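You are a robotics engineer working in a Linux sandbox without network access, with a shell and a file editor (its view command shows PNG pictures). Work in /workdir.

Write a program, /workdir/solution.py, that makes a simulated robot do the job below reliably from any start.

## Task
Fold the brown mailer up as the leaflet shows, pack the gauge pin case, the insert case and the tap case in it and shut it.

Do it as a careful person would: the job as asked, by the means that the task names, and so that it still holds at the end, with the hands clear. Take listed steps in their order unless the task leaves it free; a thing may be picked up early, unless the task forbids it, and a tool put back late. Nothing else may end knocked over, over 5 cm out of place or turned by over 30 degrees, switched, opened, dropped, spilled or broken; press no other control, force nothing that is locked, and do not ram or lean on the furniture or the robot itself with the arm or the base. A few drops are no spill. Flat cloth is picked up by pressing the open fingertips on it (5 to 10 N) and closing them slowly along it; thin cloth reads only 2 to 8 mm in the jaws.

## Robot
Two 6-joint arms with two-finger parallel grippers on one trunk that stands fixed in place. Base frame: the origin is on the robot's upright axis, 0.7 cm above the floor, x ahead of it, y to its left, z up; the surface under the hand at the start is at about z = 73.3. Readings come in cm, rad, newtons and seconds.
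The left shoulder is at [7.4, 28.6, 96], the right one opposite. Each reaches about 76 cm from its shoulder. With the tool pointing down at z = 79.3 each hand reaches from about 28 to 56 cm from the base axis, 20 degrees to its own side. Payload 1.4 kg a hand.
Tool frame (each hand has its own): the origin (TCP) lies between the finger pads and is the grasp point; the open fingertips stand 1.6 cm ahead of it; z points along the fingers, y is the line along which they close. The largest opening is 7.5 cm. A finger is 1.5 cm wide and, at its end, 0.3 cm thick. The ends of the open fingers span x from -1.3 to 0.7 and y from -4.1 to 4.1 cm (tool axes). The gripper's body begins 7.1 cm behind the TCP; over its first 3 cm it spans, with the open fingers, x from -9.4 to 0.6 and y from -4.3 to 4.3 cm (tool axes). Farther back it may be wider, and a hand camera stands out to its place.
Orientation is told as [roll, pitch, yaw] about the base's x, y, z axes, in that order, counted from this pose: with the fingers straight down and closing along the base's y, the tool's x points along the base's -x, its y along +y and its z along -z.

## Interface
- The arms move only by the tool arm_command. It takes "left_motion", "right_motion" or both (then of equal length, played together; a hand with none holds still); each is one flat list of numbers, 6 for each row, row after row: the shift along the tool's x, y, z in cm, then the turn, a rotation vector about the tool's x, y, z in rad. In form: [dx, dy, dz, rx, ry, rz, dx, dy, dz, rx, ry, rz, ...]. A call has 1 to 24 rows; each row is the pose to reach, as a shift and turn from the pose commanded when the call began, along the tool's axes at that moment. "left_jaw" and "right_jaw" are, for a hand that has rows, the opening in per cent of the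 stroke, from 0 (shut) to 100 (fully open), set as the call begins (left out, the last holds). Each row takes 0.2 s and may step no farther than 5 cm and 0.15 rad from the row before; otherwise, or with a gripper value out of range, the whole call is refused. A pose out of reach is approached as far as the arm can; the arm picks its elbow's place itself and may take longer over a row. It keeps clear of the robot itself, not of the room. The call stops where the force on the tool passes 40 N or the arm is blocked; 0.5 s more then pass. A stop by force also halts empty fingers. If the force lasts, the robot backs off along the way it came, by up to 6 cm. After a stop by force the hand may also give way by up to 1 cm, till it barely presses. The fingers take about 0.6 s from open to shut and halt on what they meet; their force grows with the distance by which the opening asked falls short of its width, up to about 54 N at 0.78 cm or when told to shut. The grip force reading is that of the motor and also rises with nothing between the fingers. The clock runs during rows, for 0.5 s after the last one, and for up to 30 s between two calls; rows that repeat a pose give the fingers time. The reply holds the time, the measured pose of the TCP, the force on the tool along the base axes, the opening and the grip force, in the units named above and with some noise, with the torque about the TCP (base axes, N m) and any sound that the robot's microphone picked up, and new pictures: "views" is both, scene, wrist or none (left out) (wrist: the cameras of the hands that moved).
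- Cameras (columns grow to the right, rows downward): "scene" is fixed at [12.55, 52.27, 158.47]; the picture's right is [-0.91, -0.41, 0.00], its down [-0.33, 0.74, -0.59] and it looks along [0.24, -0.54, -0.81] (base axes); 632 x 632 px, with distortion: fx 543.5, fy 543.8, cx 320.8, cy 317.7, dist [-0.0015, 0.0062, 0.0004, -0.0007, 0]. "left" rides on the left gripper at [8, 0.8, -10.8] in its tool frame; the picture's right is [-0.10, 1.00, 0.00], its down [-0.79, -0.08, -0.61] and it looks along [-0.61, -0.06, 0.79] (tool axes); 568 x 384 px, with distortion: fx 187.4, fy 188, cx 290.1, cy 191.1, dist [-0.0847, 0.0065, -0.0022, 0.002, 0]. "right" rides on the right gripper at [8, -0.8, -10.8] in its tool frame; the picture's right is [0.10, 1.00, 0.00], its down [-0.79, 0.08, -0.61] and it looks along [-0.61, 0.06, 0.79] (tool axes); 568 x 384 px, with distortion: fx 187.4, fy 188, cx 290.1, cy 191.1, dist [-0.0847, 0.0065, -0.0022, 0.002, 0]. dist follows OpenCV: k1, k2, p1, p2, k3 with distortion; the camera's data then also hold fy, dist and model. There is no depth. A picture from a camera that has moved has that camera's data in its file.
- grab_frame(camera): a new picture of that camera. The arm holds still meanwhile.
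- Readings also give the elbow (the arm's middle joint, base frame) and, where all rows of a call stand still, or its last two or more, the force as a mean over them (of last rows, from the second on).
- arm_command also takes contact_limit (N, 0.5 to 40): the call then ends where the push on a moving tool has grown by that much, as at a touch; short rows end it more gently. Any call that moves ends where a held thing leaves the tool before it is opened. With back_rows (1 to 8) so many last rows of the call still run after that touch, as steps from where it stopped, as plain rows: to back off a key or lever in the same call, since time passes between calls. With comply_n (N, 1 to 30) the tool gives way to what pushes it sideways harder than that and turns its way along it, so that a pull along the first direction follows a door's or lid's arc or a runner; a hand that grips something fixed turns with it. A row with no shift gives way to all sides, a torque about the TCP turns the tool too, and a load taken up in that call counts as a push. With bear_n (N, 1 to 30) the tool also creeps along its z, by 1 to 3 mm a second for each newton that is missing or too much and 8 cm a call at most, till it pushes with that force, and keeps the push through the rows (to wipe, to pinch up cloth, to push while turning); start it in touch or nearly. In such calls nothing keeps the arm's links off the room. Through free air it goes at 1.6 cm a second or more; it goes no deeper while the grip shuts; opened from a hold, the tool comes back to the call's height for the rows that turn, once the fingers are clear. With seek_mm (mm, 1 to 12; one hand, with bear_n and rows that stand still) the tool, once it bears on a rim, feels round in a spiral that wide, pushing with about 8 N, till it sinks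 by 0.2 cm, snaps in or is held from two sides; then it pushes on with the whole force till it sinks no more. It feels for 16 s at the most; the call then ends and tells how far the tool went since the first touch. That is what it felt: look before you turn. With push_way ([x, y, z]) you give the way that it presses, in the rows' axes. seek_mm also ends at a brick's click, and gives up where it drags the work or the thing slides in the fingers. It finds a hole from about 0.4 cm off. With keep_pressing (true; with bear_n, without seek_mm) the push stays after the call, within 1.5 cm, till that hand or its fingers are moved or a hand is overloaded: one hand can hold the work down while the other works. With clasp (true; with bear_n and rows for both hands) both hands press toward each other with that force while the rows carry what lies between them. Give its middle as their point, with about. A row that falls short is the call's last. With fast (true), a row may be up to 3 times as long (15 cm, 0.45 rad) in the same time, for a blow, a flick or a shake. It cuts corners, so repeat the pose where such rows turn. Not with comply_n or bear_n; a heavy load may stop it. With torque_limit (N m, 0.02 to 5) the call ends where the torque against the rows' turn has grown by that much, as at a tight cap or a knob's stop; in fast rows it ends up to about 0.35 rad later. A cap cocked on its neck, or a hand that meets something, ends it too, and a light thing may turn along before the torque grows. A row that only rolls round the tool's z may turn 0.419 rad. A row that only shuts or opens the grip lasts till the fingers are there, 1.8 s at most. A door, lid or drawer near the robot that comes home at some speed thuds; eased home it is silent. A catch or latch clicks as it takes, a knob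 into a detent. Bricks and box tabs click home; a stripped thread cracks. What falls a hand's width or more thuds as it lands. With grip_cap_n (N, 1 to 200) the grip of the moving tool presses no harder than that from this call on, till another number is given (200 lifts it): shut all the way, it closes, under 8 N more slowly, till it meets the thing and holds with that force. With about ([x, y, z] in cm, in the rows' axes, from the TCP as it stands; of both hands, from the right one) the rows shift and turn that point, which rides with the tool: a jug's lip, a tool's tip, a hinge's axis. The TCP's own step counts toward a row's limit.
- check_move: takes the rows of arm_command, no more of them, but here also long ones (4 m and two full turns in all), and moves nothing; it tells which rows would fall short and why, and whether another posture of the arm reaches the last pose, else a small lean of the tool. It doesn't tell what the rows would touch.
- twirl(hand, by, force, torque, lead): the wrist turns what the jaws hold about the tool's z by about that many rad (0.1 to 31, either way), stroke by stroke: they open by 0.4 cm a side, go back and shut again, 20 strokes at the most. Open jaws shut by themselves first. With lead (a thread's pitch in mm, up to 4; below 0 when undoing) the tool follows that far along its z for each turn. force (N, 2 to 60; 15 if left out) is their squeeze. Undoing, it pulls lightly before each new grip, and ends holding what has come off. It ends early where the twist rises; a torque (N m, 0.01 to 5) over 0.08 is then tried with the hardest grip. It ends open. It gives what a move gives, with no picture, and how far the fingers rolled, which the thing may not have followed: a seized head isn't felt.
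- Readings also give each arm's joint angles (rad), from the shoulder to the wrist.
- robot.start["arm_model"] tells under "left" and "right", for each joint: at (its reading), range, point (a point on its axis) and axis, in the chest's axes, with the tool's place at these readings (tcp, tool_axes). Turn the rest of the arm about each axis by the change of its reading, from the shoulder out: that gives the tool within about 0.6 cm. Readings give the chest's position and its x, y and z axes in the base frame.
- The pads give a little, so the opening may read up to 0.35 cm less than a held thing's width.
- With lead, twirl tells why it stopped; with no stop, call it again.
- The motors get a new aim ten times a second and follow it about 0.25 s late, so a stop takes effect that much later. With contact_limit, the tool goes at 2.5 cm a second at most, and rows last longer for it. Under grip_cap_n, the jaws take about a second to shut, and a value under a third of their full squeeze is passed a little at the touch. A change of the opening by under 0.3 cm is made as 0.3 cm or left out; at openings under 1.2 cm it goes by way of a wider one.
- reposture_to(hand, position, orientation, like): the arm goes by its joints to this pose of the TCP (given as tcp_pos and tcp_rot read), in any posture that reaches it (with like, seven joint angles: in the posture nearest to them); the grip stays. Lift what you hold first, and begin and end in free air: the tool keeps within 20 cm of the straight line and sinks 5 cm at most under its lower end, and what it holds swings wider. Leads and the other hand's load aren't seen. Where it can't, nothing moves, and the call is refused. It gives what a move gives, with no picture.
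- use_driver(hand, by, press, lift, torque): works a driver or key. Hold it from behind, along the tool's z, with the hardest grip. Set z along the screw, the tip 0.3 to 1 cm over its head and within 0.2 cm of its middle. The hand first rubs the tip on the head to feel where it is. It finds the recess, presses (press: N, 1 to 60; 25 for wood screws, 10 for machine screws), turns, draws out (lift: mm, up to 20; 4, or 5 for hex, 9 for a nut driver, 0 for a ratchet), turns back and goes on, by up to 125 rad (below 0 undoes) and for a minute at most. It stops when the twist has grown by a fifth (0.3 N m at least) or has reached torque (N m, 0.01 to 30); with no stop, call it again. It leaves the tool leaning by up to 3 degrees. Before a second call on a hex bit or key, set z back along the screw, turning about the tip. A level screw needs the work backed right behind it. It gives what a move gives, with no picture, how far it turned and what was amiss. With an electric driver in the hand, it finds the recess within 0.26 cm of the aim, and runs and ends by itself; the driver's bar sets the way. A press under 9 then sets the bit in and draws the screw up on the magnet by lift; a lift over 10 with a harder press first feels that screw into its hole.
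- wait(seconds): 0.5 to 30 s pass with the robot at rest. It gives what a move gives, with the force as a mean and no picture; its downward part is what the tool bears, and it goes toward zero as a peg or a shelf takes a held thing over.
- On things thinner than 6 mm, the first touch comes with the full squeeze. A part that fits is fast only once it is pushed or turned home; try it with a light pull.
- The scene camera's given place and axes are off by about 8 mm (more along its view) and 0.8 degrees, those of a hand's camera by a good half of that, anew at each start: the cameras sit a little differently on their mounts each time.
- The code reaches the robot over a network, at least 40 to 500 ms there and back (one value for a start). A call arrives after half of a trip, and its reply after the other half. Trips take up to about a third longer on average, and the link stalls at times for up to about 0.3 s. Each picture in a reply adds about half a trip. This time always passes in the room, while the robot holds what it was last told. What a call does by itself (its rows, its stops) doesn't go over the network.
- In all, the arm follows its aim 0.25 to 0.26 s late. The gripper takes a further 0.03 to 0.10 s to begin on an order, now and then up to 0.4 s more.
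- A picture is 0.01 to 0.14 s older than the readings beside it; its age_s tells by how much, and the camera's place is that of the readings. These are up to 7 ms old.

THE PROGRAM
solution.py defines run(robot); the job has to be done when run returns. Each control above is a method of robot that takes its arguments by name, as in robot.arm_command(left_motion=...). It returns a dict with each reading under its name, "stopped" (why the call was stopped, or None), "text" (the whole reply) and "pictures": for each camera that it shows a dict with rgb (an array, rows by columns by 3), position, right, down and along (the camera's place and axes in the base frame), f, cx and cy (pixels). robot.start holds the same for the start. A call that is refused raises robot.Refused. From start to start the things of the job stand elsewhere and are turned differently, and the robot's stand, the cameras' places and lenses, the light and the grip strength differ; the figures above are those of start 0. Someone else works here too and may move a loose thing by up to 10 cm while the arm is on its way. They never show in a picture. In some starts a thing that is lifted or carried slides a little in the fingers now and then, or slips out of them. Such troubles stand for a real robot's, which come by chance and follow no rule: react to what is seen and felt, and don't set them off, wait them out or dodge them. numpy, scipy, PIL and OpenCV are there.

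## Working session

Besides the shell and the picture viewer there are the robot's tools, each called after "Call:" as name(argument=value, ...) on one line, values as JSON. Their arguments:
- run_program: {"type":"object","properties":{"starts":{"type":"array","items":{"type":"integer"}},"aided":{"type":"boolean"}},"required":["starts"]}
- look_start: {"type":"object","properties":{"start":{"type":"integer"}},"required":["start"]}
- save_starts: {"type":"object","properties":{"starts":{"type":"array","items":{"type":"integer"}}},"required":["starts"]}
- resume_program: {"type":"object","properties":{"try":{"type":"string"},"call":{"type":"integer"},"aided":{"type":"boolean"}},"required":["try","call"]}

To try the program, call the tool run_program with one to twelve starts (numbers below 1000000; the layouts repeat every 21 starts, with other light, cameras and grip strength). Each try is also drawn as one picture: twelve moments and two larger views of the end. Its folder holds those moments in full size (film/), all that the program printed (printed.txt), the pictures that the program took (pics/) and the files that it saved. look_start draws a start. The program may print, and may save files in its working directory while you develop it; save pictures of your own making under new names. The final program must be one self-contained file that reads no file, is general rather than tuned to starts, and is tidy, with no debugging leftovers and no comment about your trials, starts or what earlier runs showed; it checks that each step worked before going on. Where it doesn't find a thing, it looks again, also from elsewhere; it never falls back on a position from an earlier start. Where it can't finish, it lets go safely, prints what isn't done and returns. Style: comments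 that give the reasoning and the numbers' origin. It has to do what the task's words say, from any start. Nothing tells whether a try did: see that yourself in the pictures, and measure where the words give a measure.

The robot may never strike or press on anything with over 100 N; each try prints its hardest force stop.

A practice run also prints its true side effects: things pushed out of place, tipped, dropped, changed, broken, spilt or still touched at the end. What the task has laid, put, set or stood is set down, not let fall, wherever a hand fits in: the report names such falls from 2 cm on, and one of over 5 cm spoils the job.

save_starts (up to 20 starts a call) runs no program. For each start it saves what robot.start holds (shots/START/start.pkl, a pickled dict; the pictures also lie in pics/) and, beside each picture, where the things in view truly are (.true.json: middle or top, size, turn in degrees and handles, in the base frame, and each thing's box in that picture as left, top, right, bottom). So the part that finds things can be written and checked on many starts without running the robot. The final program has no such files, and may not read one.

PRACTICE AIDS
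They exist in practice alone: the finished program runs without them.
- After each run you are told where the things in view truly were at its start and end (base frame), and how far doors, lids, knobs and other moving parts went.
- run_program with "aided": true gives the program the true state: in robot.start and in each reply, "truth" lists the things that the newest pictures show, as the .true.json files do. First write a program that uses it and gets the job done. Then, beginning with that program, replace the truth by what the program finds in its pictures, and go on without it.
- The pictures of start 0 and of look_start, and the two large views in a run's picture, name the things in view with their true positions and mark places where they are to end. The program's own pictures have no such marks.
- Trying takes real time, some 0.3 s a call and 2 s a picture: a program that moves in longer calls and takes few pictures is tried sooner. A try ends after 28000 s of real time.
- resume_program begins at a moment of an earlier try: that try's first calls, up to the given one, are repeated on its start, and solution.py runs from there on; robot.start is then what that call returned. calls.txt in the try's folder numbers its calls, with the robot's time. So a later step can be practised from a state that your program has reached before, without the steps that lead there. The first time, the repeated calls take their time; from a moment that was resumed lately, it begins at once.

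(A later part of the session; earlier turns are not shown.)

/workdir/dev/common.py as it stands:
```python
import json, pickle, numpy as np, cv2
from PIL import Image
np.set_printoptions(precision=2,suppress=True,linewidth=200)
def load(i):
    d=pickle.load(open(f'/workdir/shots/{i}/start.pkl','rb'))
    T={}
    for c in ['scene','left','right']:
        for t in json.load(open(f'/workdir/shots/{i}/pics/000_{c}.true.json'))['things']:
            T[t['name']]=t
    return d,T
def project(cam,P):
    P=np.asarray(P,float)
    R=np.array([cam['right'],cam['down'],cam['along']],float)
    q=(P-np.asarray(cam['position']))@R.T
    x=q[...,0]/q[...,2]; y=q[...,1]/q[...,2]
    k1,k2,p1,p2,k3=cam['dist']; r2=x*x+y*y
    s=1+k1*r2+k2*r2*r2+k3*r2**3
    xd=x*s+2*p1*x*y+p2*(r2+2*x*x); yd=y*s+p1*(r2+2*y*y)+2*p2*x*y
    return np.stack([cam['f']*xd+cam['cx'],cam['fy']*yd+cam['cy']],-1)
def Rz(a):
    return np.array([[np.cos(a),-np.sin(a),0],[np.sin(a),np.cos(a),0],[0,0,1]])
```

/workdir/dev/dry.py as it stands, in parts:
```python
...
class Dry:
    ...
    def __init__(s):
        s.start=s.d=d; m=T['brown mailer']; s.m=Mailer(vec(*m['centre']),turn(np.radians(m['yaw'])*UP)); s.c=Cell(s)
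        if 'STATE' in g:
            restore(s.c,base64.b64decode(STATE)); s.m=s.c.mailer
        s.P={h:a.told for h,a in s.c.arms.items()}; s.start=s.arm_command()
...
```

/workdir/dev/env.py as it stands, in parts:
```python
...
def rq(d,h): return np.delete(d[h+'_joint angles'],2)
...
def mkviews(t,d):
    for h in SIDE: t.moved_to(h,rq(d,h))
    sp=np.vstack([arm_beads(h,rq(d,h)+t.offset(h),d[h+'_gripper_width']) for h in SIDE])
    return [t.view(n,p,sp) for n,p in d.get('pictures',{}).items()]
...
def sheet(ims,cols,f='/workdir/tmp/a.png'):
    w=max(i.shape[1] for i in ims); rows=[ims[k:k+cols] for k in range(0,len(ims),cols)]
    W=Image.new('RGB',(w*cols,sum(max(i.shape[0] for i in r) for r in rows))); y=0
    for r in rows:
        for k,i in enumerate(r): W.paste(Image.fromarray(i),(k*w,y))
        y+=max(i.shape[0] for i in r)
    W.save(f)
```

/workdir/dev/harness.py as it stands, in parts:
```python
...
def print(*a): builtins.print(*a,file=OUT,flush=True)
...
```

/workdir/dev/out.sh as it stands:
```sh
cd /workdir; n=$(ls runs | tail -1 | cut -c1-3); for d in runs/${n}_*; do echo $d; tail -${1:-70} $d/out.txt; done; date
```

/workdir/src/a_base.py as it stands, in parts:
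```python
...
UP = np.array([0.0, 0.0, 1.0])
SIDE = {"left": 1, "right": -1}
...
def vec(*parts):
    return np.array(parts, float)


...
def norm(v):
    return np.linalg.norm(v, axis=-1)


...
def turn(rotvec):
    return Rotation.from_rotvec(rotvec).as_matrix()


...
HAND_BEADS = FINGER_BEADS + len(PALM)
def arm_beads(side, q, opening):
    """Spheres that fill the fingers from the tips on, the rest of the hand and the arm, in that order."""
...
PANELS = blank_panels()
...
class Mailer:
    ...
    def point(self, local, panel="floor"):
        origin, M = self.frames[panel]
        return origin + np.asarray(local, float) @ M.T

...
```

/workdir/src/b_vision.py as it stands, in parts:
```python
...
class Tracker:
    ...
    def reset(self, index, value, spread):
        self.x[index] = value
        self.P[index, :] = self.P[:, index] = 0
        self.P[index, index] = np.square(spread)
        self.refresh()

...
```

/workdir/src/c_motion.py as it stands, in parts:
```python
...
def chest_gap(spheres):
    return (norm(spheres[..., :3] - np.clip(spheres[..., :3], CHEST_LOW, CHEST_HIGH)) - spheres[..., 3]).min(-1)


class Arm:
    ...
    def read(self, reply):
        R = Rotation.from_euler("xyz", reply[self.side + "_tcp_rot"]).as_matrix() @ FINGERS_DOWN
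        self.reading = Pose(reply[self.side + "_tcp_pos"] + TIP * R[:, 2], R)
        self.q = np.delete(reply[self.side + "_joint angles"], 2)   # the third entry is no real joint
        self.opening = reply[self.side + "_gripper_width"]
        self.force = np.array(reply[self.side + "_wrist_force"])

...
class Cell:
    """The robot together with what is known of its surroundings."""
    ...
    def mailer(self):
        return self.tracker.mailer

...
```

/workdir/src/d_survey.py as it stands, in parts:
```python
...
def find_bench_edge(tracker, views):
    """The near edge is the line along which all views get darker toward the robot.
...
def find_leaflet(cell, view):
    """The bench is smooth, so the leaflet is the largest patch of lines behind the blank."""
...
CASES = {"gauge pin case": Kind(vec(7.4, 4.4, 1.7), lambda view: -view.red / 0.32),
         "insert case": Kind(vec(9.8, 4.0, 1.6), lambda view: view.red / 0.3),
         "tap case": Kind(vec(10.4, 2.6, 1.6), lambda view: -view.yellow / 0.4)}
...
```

```bash
cd /workdir/dev; sh out.sh 90 | grep -v 'case \['
```

```text
runs/024_start14
    42 r press at [10.6  7.6 -0.2] err [ 0.2 -0.1 -0.3] [-0. -1.  0.] F [-3.  1. 21.] T [43. 10.  7.] w 7.36
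    43 r squeeze 11.3 at [10.6  7.8 -0.2] err [ 0.1  0.2 -0.3] [-0. -0.  1.] F [ 4. -1. 19.] T [-34.   9.   7.] w 6.22
    44 r top at [10.4  4.7  0. ] err [-0.1 -1.1 -3. ] [-5.  1.  1.] F [-4.  1. 16.] T [11. -9.  5.] w 0.0
  >> 45 top [47.6 -3.7 74.7] -124 | 48.0 -4.1 74.6 -126.0 0 RBE=0/5
  >> 51 0.92 [47.9 -3.7 74.6] -126 | 47.9 -4.0 74.6 -126.0 0 RBE=0/5
== MARK 51 back wall t 109.6 cpu 4
  pry right {'name': 'back wall', 'along': 10.8, 'camera': 1, 'lean': -4, 'top': 62, 'skew': -6}
    60 r press at [10.4  7.7 -0.3] err [-0.  -0.  -0.3] [-0.  0. -0.] F [ 1. -3. 19.] T [42.  3.  1.] w 7.47
    61 r squeeze 10.4 at [10.5  7.9 -0.3] err [ 0.1  0.3 -0.4] [-0.  0.  1.] F [ 3. -1. 19.] T [-29.  13.   2.] w 6.18
    62 r top at [10.3  5.   0.3] err [-0.2 -0.8 -2.7] [-4.  2.  1.] F [-1.  3. 18.] T [ 10. -11.  11.] w 0.7
  >> 63 top [47.9 -3.7 74.6] -126 | 48.1 -3.8 74.6 -128.0 0 BW=-0/5 RBE=0/6
  >> 69 0.74 [48.4 -3.3 74.5] -129 | 48.0 -3.6 75.1 -129.0 5 BW=-1/6 RBE=0/6
== MARK 69 back wall t 150.6 cpu 5
  pry right {'name': 'back wall', 'along': 10.8, 'camera': 1, 'lean': -4, 'top': 62, 'skew': -6}
    78 r press at [10.8  7.4 -0.3] err [ 0.3 -0.3 -0.4] [-0. -1. -0.] F [-1. -0. 21.] T [37.  5.  5.] w 7.47
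    79 r squeeze 11.1 at [10.8  7.8 -0.3] err [ 0.3  0.1 -0.4] [-0. -0.  0.] F [-0.  1. 21.] T [-40.  13.   6.] w 5.85
    80 r top at [11.1  6.2  2.1] err [ 0.6  0.3 -1. ] [-2. -1. -0.] F [-2.  4. 23.] T [-45.  -8.  22.] w 5.11
  >> 81 top [48.3 -3.5 74.6] -129 | 48.3 -3.6 74.6 -130.0 0 BW=-1/58 RBE=0/21
  >> 87 0.88 [47.8 -2.5 74.6] -130 | 47.8 -2.8 74.6 -130.0 0 BW=23/23 RBE=0/6
== MARK 87 back wall t 190.7 cpu 5
  pry right {'name': 'back wall', 'along': 10.8, 'camera': 1, 'lean': -4, 'top': 62, 'skew': -6}
    95 r press at [10.7  7.2 -0. ] err [ 0.3 -0.3 -0.1] [-0. -0.  0.] F [-4.  0. 22.] T [26.  9.  3.] w 6.92
    96 r squeeze 43.2 at [10.8  8.1 -0.2] err [ 0.3  0.7 -0.3] [ 2. -0.  0.] F [ 2. -1. 21.] T [ 3. 14. -1.] w 0.0
    97 r top at [11.1  6.1 -0.1] err [ 0.7  0.3 -3.1] [-4.  1. -1.] F [ 0.  8. 15.] T [ -2. -13.  17.] w 0.0
  >> 98 top [48.  -2.8 74.6] -130 | 46.3 -2.1 75.7 -129.0 12 BW=23/12
  >> 104 0.40 [47.  -1.7 74.5] -133 | 46.1 -1.6 75.7 -131.0 12 BW=1/15 RBE=0/5
== MARK 104 back wall t 231.0 cpu 7
  pry right {'name': 'back wall', 'along': 10.8, 'camera': 1, 'lean': -4, 'top': 62, 'skew': -6}
    116 r press at [10.7  7.4 -0.1] err [ 0.2 -0.3 -0.2] [-0. -1.  0.] F [ 2. -1. 23.] T [21. 11.  5.] w 7.44
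    117 r squeeze 10.5 at [10.7  7.6 -0.2] err [ 0.3 -0.  -0.2] [-0. -1.  0.] F [-2.  1. 23.] T [-25.  14.   0.] w 6.14
    118 r top at [10.8  6.   2.3] err [ 0.3  0.2 -0.8] [-2. -1. -0.] F [ 1.  5. 24.] T [-51.  -4. -33.] w 5.07
  >> 119 top [46.7 -1.4 74.6] -131 | 46.0 -1.4 74.6 -131.0 0 BW=0/69 RBE=0/10
  >> 125 0.87 [45.4 -0.6 74.6] -129 | 45.5 -0.9 74.6 -129.0 0 BW=28/29 RBE=0/7
== MARK 125 back wall t 276.0 cpu 8
  drag [  45.38   -0.56 -128.68] [  50.      0.   -127.51] goal [  50.      0.   -127.51]
  >> 135 dragged 0.92 [49.5 -0.1 74.6] -129 | 49.5 -0.5 74.6 -129.0 0 BW=29/29 RBE=0/7
  pry right {'name': 'front wall', 'top': 42, 'lean': 15, 'along': -6.5, 'camera': -1}
    144 r press at [ 7.1 -8.1 -0.2] err [ 0.6 -0.3 -0.3] [-1. -1. -0.] F [ 2.  2. 21.] T [-35.  -6.  12.] w 7.44
    145 r squeeze 10.2 at [ 7.3 -8.5 -0.3] err [ 0.8 -0.7 -0.4] [-1. -2.  0.] F [-3. -1. 20.] T [32. -6.  1.] w 6.03
    146 r top at [ 7.1 -7.3  1.8] err [ 0.6 -0.5 -0.8] [ 1. -2.  1.] F [ 2. -3. 20.] T [55.  5. 13.] w 5.4
  >> 147 top [49.5 -0.1 74.6] -129 | 49.5 -0.5 74.6 -129.0 0 FW=0/42 BW=28/28 RBE=0/7
  >> 153 0.93 [49.5 -0.2 74.6] -129 | 49.5 -0.6 74.6 -129.0 0 FW=17/18 BW=28/28 RBE=0/7
== MARK 153 front wall t 336.1 cpu 10
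  fold right {'name': 'front wall', 'top': 147, 'start': 50, 'end': 6, 'slant': 60}
    164 r hover at [  7.8 -10.    5.6] err [-0.2 -0.   0.1] [-0.  0. -0.] F [5. 2. 1.] T [ -0. -11.   7.] w 2.74
    165 r in at [ 5.9 -7.7  2.9] err [-0.1  0.   0.1] [ 0.  0. -0.] F [ 4. -0.  2.] T [  4.  -6. -10.] w 2.74
  >> 166 in [49.5 -0.2 74.6] -129 | 49.5 -0.6 74.6 -129.0 0 FW=17/18 BW=28/28 RBE=0/7
    167 r pinch at [ 5.8 -7.7  2.9] err [-0.2 -0.   0.2] [0. 0. 0.] F [5. 1. 2.] T [ 3. -2. -5.] w 0.0
    168 r half at [ 8.3 -5.2  1.4] err [ 2.3 -0.3 -2.2] [-0. -5. -1.] F [ 6. -3.  1.] T [ 3.  9. -9.] w 0.0
  >> 169 half [49.5 -0.2 74.6] -129 | 49.2 -0.8 74.6 -127.0 0 FW=17/14 BW=28/28 RBE=0/7
    170 r top at [ 6.8 -2.1  0.5] err [ 0.8  0.3 -1.5] [ 2. -3. -0.] F [ 5. -6.  4.] T [ 3. -4. -3.] w 0.0
  >> 172 top [49.5 -0.2 74.6] -129 | 49.5 -0.7 74.6 -127.0 0 FW=17/14 BW=28/28 RBE=0/7
  >> 179 0.89 [49.4 -0.4 74.6] -127 | 49.4 -0.8 74.6 -127.0 0 FW=13/14 BW=28/28 RBE=0/7
== MARK 179 front wall t 384.3 cpu 11
  fold right {'name': 'front wall', 'top': 147, 'start': 50, 'end': 6, 'slant': 45}
    186 r hover at [ 8.8 -9.5  4.9] err [0.  0.1 0. ] [ 0. -0. -0.] F [-5.  0. -5.] T [0. 8. 7.] w 2.59
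    187 r in at [ 5.9 -7.7  2.9] err [-0.1 -0.   0.2] [ 0. -0. -0.] F [ 4. -2.  4.] T [  2. -11.  -8.] w 2.59
  >> 188 in [49.4 -0.4 74.6] -127 | 49.4 -0.8 74.6 -127.0 0 FW=13/14 BW=28/28 RBE=0/7
    189 r pinch at [ 5.7 -7.8  3. ] err [-0.3 -0.1  0.3] [-0.  1.  0.] F [3. 0. 3.] T [-1. -6. -7.] w 0.0
    190 r half at [ 8.7 -5.4  0.8] err [ 2.7 -0.5 -2.8] [-2. -7. -1.] F [ 3. -2.  3.] T [11.  4.  0.] w 0.0
  >> 191 half [49.4 -0.4 74.6] -127 | 49.2 -0.9 74.6 -127.0 0 FW=13/14 BW=28/27 RBE=0/7
    192 r top at [ 6.9 -2.7  0.6] err [ 0.9 -0.3 -1.4] [-0. -4. -1.] F [ 5. -5.  6.] T [7. 4. 1.] w 0.0
  >> 194 top [49.4 -0.4 74.6] -127 | 49.7 -0.9 74.6 -127.0 0 FW=13/14 BW=28/27 RBE=0/7
  >> 201 0.80 [49.7 -0.4 74.6] -127 | 49.7 -0.9 74.6 -127.0 0 FW=14/14 BW=28/27 RBE=0/7
== MARK 201 front wall t 421.4 cpu 11
  fold right {'name': 'front wall', 'top': 147, 'start': 50, 'end': 6, 'slant': 45}
    210 r hover at [ 8.9 -9.5  5. ] err [0. 0. 0.] [ 0. -0. -0.] F [-3. -0. -5.] T [11. -9. -8.] w 2.59
    211 r in at [ 6.1 -7.7  2.7] err [ 0.1  0.  -0. ] [-0. -0. -0.] F [ 4. -2.  4.] T [  3. -12.  -6.] w 2.59
  >> 212 in [49.7 -0.5 74.6] -127 | 49.7 -0.9 74.6 -127.0 0 FW=14/14 BW=28/27 RBE=0/7
    213 r pinch at [ 5.9 -7.7  2.7] err [-0.1 -0.  -0.1] [-0.  0.  0.] F [ 3. -0.  3.] T [ 4. -8. -7.] w 0.0
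    214 r half at [ 9.  -5.4  0.7] err [ 3.  -0.6 -2.8] [-2. -7. -1.] F [ 4. -3.  1.] T [ 8.  6. -4.] w 0.0
  >> 215 half [49.7 -0.5 74.6] -127 | 49.5 -1.1 74.6 -126.0 0 FW=14/14 BW=28/27 RBE=0/7
    216 r top at [ 7.1 -2.9  0.6] err [ 1.1 -0.6 -1.4] [-1. -4. -0.] F [ 4. -5.  5.] T [9. 6. 4.] w 0.0
  >> 218 top [49.7 -0.5 74.6] -127 | 49.9 -1.1 74.6 -126.0 0 FW=14/14 BW=28/27 RBE=0/7
  >> 225 0.83 [49.9 -0.6 74.6] -126 | 49.9 -1.1 74.6 -126.0 0 FW=14/14 BW=28/27 RBE=0/7
== MARK 225 front wall t 460.8 cpu 12
Traceback (most recent call last):
  File "solution.py", line 1489, in run
    try: main(c); mark(c,'end')
         ~~~~^^^
  File "solution.py", line 1510, in main
    raise_walls(c)
    ~~~~~~~~~~~^^^
  File "solution.py", line 1445, in raise_walls
    raise_wall(cell, "front wall")
    ~~~~~~~~~~^^^^^^^^^^^^^^^^^^^^
  File "solution.py", line 1438, in raise_wall
    raise Trouble(f"the {name} does not stand")
<run_path>.Trouble: the front wall does not stand

runs/024_start3
  >> 21 survey [41.6  1.1 74.4] -110 | 42.0 0.8 74.2 -110.0 0 
30.5 leaflet 76.0
== MARK 21 surveyed t 36.9 cpu 2
  drag [  41.65    1.1  -109.75] [  48.      0.   -135.01] goal [  48.      0.   -135.01]
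  >> 31 dragged 0.97 [46.7 -0.8 74.3] -128 | 47.1 -1.1 74.2 -128.0 0 
  pry right {'name': 'back wall', 'along': 10.8, 'camera': 1, 'lean': -4, 'top': 62, 'skew': -6}
    44 r press at [10.6  7.5 -0.2] err [ 0.1 -0.2 -0.3] [ 0. -0.  0.] F [ 6. -3. 20.] T [40.  9.  5.] w 7.43
    45 r squeeze 12.7 at [10.7  7.8 -0.2] err [ 0.2  0.1 -0.3] [ 0. -0.  1.] F [ 3.  1. 19.] T [-38.  11.   2.] w 6.09
    46 r top at [10.4  4.7  0.2] err [-0.1 -1.1 -2.9] [-5.  1. -0.] F [-2.  1. 16.] T [ 31. -22.   3.] w 0.34
  >> 47 top [46.7 -0.8 74.3] -128 | 47.3 -1.2 74.2 -129.0 0 
  >> 53 0.96 [46.8 -0.9 74.3] -128 | 47.3 -1.2 74.2 -129.0 0 
== MARK 53 back wall t 87.1 cpu 4
  pry right {'name': 'back wall', 'along': 10.8, 'camera': 1, 'lean': -4, 'top': 62, 'skew': -6}
    64 r press at [10.7  7.6 -0.3] err [ 0.3 -0.1 -0.4] [-0. -0. -0.] F [ 2. -2. 18.] T [48.  2.  4.] w 7.48
    65 r squeeze 13.7 at [10.6  7.9 -0.3] err [ 0.2  0.2 -0.3] [-0.  0.  0.] F [-0.  2. 19.] T [-32.  12.  10.] w 5.98
    66 r top at [10.4  4.9  0.3] err [-0.1 -0.9 -2.8] [-5.  1. -0.] F [-1.  1. 16.] T [ 10. -22.   9.] w 1.01
  >> 67 top [46.8 -1.  74.3] -128 | 47.6 -1.4 74.2 -130.0 0 RBE=0/4
  >> 73 0.95 [47.1 -1.1 74.3] -130 | 47.6 -1.3 74.2 -130.0 0 RBE=0/4
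== MARK 73 back wall t 119.0 cpu 5
  pry right {'name': 'back wall', 'along': 10.8, 'camera': 1, 'lean': -4, 'top': 62, 'skew': -6}
    82 r press at [10.7  7.5 -0.2] err [ 0.3 -0.2 -0.3] [-0. -1. -0.] F [ 4. -4. 21.] T [44.  9. 18.] w 7.46
    83 r squeeze 13.2 at [10.9  7.8 -0.3] err [ 0.4  0.1 -0.3] [-0. -1. -0.] F [-2.  1. 20.] T [-31.   3.   4.] w 6.55
    84 r top at [10.7  6.1  2. ] err [ 0.2  0.3 -1.1] [-2. -1.  0.] F [ 3.  4. 21.] T [-32.  -1.  14.] w 5.1
  >> 85 top [47.1 -1.1 74.3] -130 | 47.6 -1.3 74.4 -130.0 1 BW=-0/54 RBE=0/25
  >> 91 0.85 [46.8 -0.6 74.3] -131 | 47.3 -0.8 74.2 -131.0 0 BW=18/18 RBE=0/9
== MARK 91 back wall t 148.1 cpu 5
  pry right {'name': 'back wall', 'along': 10.8, 'camera': 1, 'lean': -4, 'top': 62, 'skew': -6}
    101 r press at [10.5  7.4 -0.4] err [ 0.  -0.1 -0.4] [-0.  0.  0.] F [ 3. -2. 19.] T [29. 14.  5.] w 7.2
    102 r squeeze 14.2 at [10.4  8.  -0.4] err [-0.   0.5 -0.5] [-0.  1. -0.] F [-0.  2. 19.] T [-43.  -1.  -7.] w 5.17
    103 r top at [10.4  6.1  1.9] err [-0.   0.3 -1.2] [-2.  1. -1.] F [ 1.  4. 21.] T [-29.  -6. -17.] w 5.14
  >> 104 top [46.8 -0.9 74.3] -131 | 47.2 -0.9 74.2 -131.0 0 BW=18/72 RBE=0/7
  >> 110 0.88 [46.1  0.3 74.3] -128 | 46.7 0.1 74.2 -129.0 0 BW=28/29 RBE=0/10
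== MARK 110 back wall t 174.4 cpu 6
  pry right {'name': 'front wall', 'top': 42, 'lean': 28, 'along': 6.5, 'camera': -1}
  !! 117 None right hand out of reach, approached as far as the arm can: row 1 (row 1: the arm would meet the other arm; short by 1.2 cm and 0.017 rad)
    118 r press at [-6.  -8.3 -0.3] err [ 0.5 -0.5 -0.5] [-1. -2. -0.] F [ 6.  0. 23.] T [-13.  -1.   7.] w 7.43
    119 r squeeze 13.7 at [-6.  -8.5 -0.3] err [ 0.5 -0.7 -0.6] [-1. -2.  0.] F [ 3. -1. 24.] T [ 42. -10.   5.] w 5.63
    120 r top at [-6.1 -6.3  0.3] err [ 0.4  0.5 -2.4] [ 0. -3. -2.] F [ 3.  3. 19.] T [22. -2. -2.] w 1.57
  >> 121 top [46.1  0.4 74.3] -129 | 46.5 0.2 74.2 -129.0 0 FW=0/3 BW=28/29 RBE=0/10?
  >> 127 0.84 [45.9  0.5 74.3] -128 | 46.4 0.2 74.2 -128.0 0 FW=3/4 BW=28/29 RBE=0/10?
== MARK 127 front wall t 205.0 cpu 7
  pry right {'name': 'front wall', 'top': 42, 'lean': 28, 'along': 6.5, 'camera': -1}
  !! 128 None right hand out of reach, approached as far as the arm can: row 21 (row 21: the arm would meet the other arm; short by 1.4 cm and 0.052 rad)
Traceback (most recent call last):
  File "solution.py", line 1489, in run
    try: main(c); mark(c,'end')
         ~~~~^^^
  File "solution.py", line 1510, in main
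    raise_walls(c)
    ~~~~~~~~~~~^^^
  File "solution.py", line 1444, in raise_walls
    start_wall(cell, "front wall")
    ~~~~~~~~~~^^^^^^^^^^^^^^^^^^^^
  File "solution.py", line 1421, in start_wall
    pry(cell, way)
    ~~~^^^^^^^^^^^
  File "solution.py", line 1357, in pry
    keys = approach(cell, way)
  File "solution.py", line 1220, in approach
    cell.travel(way.side, keys[0].pose, keys[0].opening)
    ~~~~~~~~~~~^^^^^^^^^^^^^^^^^^^^^^^^^^^^^^^^^^^^^^^^^
  File "solution.py", line 907, in travel
    raise Trouble(f"the {side} hand was stopped on its way")
<run_path>.Trouble: the right hand was stopped on its way

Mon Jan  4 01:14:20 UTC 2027
```

```bash
cd /workdir/dev
cat > guard.py <<'E'
exec(open('env.py').read())
for f in sorted(glob.glob('../runs/*/log.pkl'))[-int(sys.argv[1]):]:
    L=pickle.load(open(f,'rb')); least=(99,)
    for e in L:
        if 'left_joint angles' not in e or e.get('pictures'): continue
        a,b=[arm_beads(h,rq(e,h),e[h+'_gripper_width']) for h in SIDE]
        D=norm(a[:,None,:3]-b[:,:3])-a[:,3:]-b[:,3]; i,j=np.unravel_index(D.argmin(),D.shape)
        if 'out of reach' in e.get('text',''): print(f[8:20],e.get('n'),round(D.min(),1),i-HAND_BEADS,j-HAND_BEADS,a[i],b[j],chest_gap(a).round(1),chest_gap(b).round(1),[l[45:] for l in e['text'].split('\n') if 'out of' in l])
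        else: least=min(least,(round(D.min(),1),i-HAND_BEADS,j-HAND_BEADS))
    print(f[8:20],*least)
E
python guard.py 12
```

```text
015_start3/l 2.3 1 1
016_start3/l 7.5 -18 -23
017_start3/l 4.9 1 -22
018_start3/l 5.0 1 -22
019_start3/l -0.2 -25 -10
020_start14/ 7.8 -54 1
020_start3/l 7.6 -54 2
021_start3/l 7.8 -22 -23
022_start3/l 3.6 -52 2
023_start3/l 6.3 -54 2
024_start14/ 6.3 -54 2
024_start3/l 117 0.6 -52 1 [ 42.06  12.32 100.38   0.15] [45.   11.55 97.41  3.5 ] 14.9 10.2 [' the arm can: row 1 (row 1: the arm would meet the other arm; short by 1.2 cm and 0.017 rad)']
024_start3/l 128 1.2 -52 1 [ 42.06  12.32 100.38   0.15] [46.12 11.23 98.07  3.5 ] 14.9 10.1 [' the arm can: row 21 (row 21: the arm would meet the other arm; short by 1.4 cm and 0.052 rad)']
024_start3/l 0.6 -52 1
```

```bash
cd /workdir/dev; cat > lay.py <<'E'
exec(open('env.py').read())
from common import load
class R: pass
ims=[]; S={}
for i in range(21):
    d,T=load(i); R.start=d; c=Cell(R); t=c.tracker; m=T['brown mailer']; z=m['centre'][2]-.15; t.reset(t.AT['bench'],z,.1); t.reset(t.AT['place'],[*m['centre'][:2],np.radians(m['yaw'])],1)
    for j in (21,42,63):
        if os.path.exists(f'../shots/{i+j}'): T={**load(i+j)[1],**T}
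    V=mkviews(t,d); v=[v for v in V if v.name=='scene'][0]; find_bench_edge(t,V); find_leaflet(c,v)
    im=np.full((190,250,3),255,np.uint8); px=lambda p:np.int32(np.c_[(62-p[:,1])*2,(95-p[:,0])*2])
    for x in range(20,90,20): cv2.polylines(im,[px(vec((x,60),(x,-60)))],0,(220,220,220))
    for y in range(-40,41,20): cv2.polylines(im,[px(vec((5,y),(90,y)))],0,(220,220,220))
    cv2.polylines(im,[px(vec(*[(c.bench.edge+y*c.bench.slope,y) for y in (-60,60)]))],0,(255,0,0))
    for n,P in PANELS.items(): cv2.polylines(im,[px(c.mailer.point(P.outline))],1,(160,110,40))
    cv2.fillPoly(im,[px(c.mailer.point(PANELS['front wall'].outline))],(160,110,40))
    for p in px(c.obstacles['leaflet'][::6]-[3,0,0,0]): cv2.circle(im,tuple(p),1,(0,0,255))
    for n,col in zip(CASES,((0,160,0),(255,120,0),(160,0,200))):
        if n in T: cv2.fillPoly(im,[px(T[n]['centre']+(vec((1,1,0),(1,-1,0),(-1,-1,0),(-1,1,0))*CASES[n].size/2)@turn(np.radians(T[n]['yaw'])*UP).T)],col)
    cv2.putText(im,str(i),(2,14),0,.5,(0,0,0)); cv2.rectangle(im,(0,0),(249,189),(0,0,0)); ims.append(im)
sheet(ims,6)
E
python lay.py
```

```text
(no output)
```

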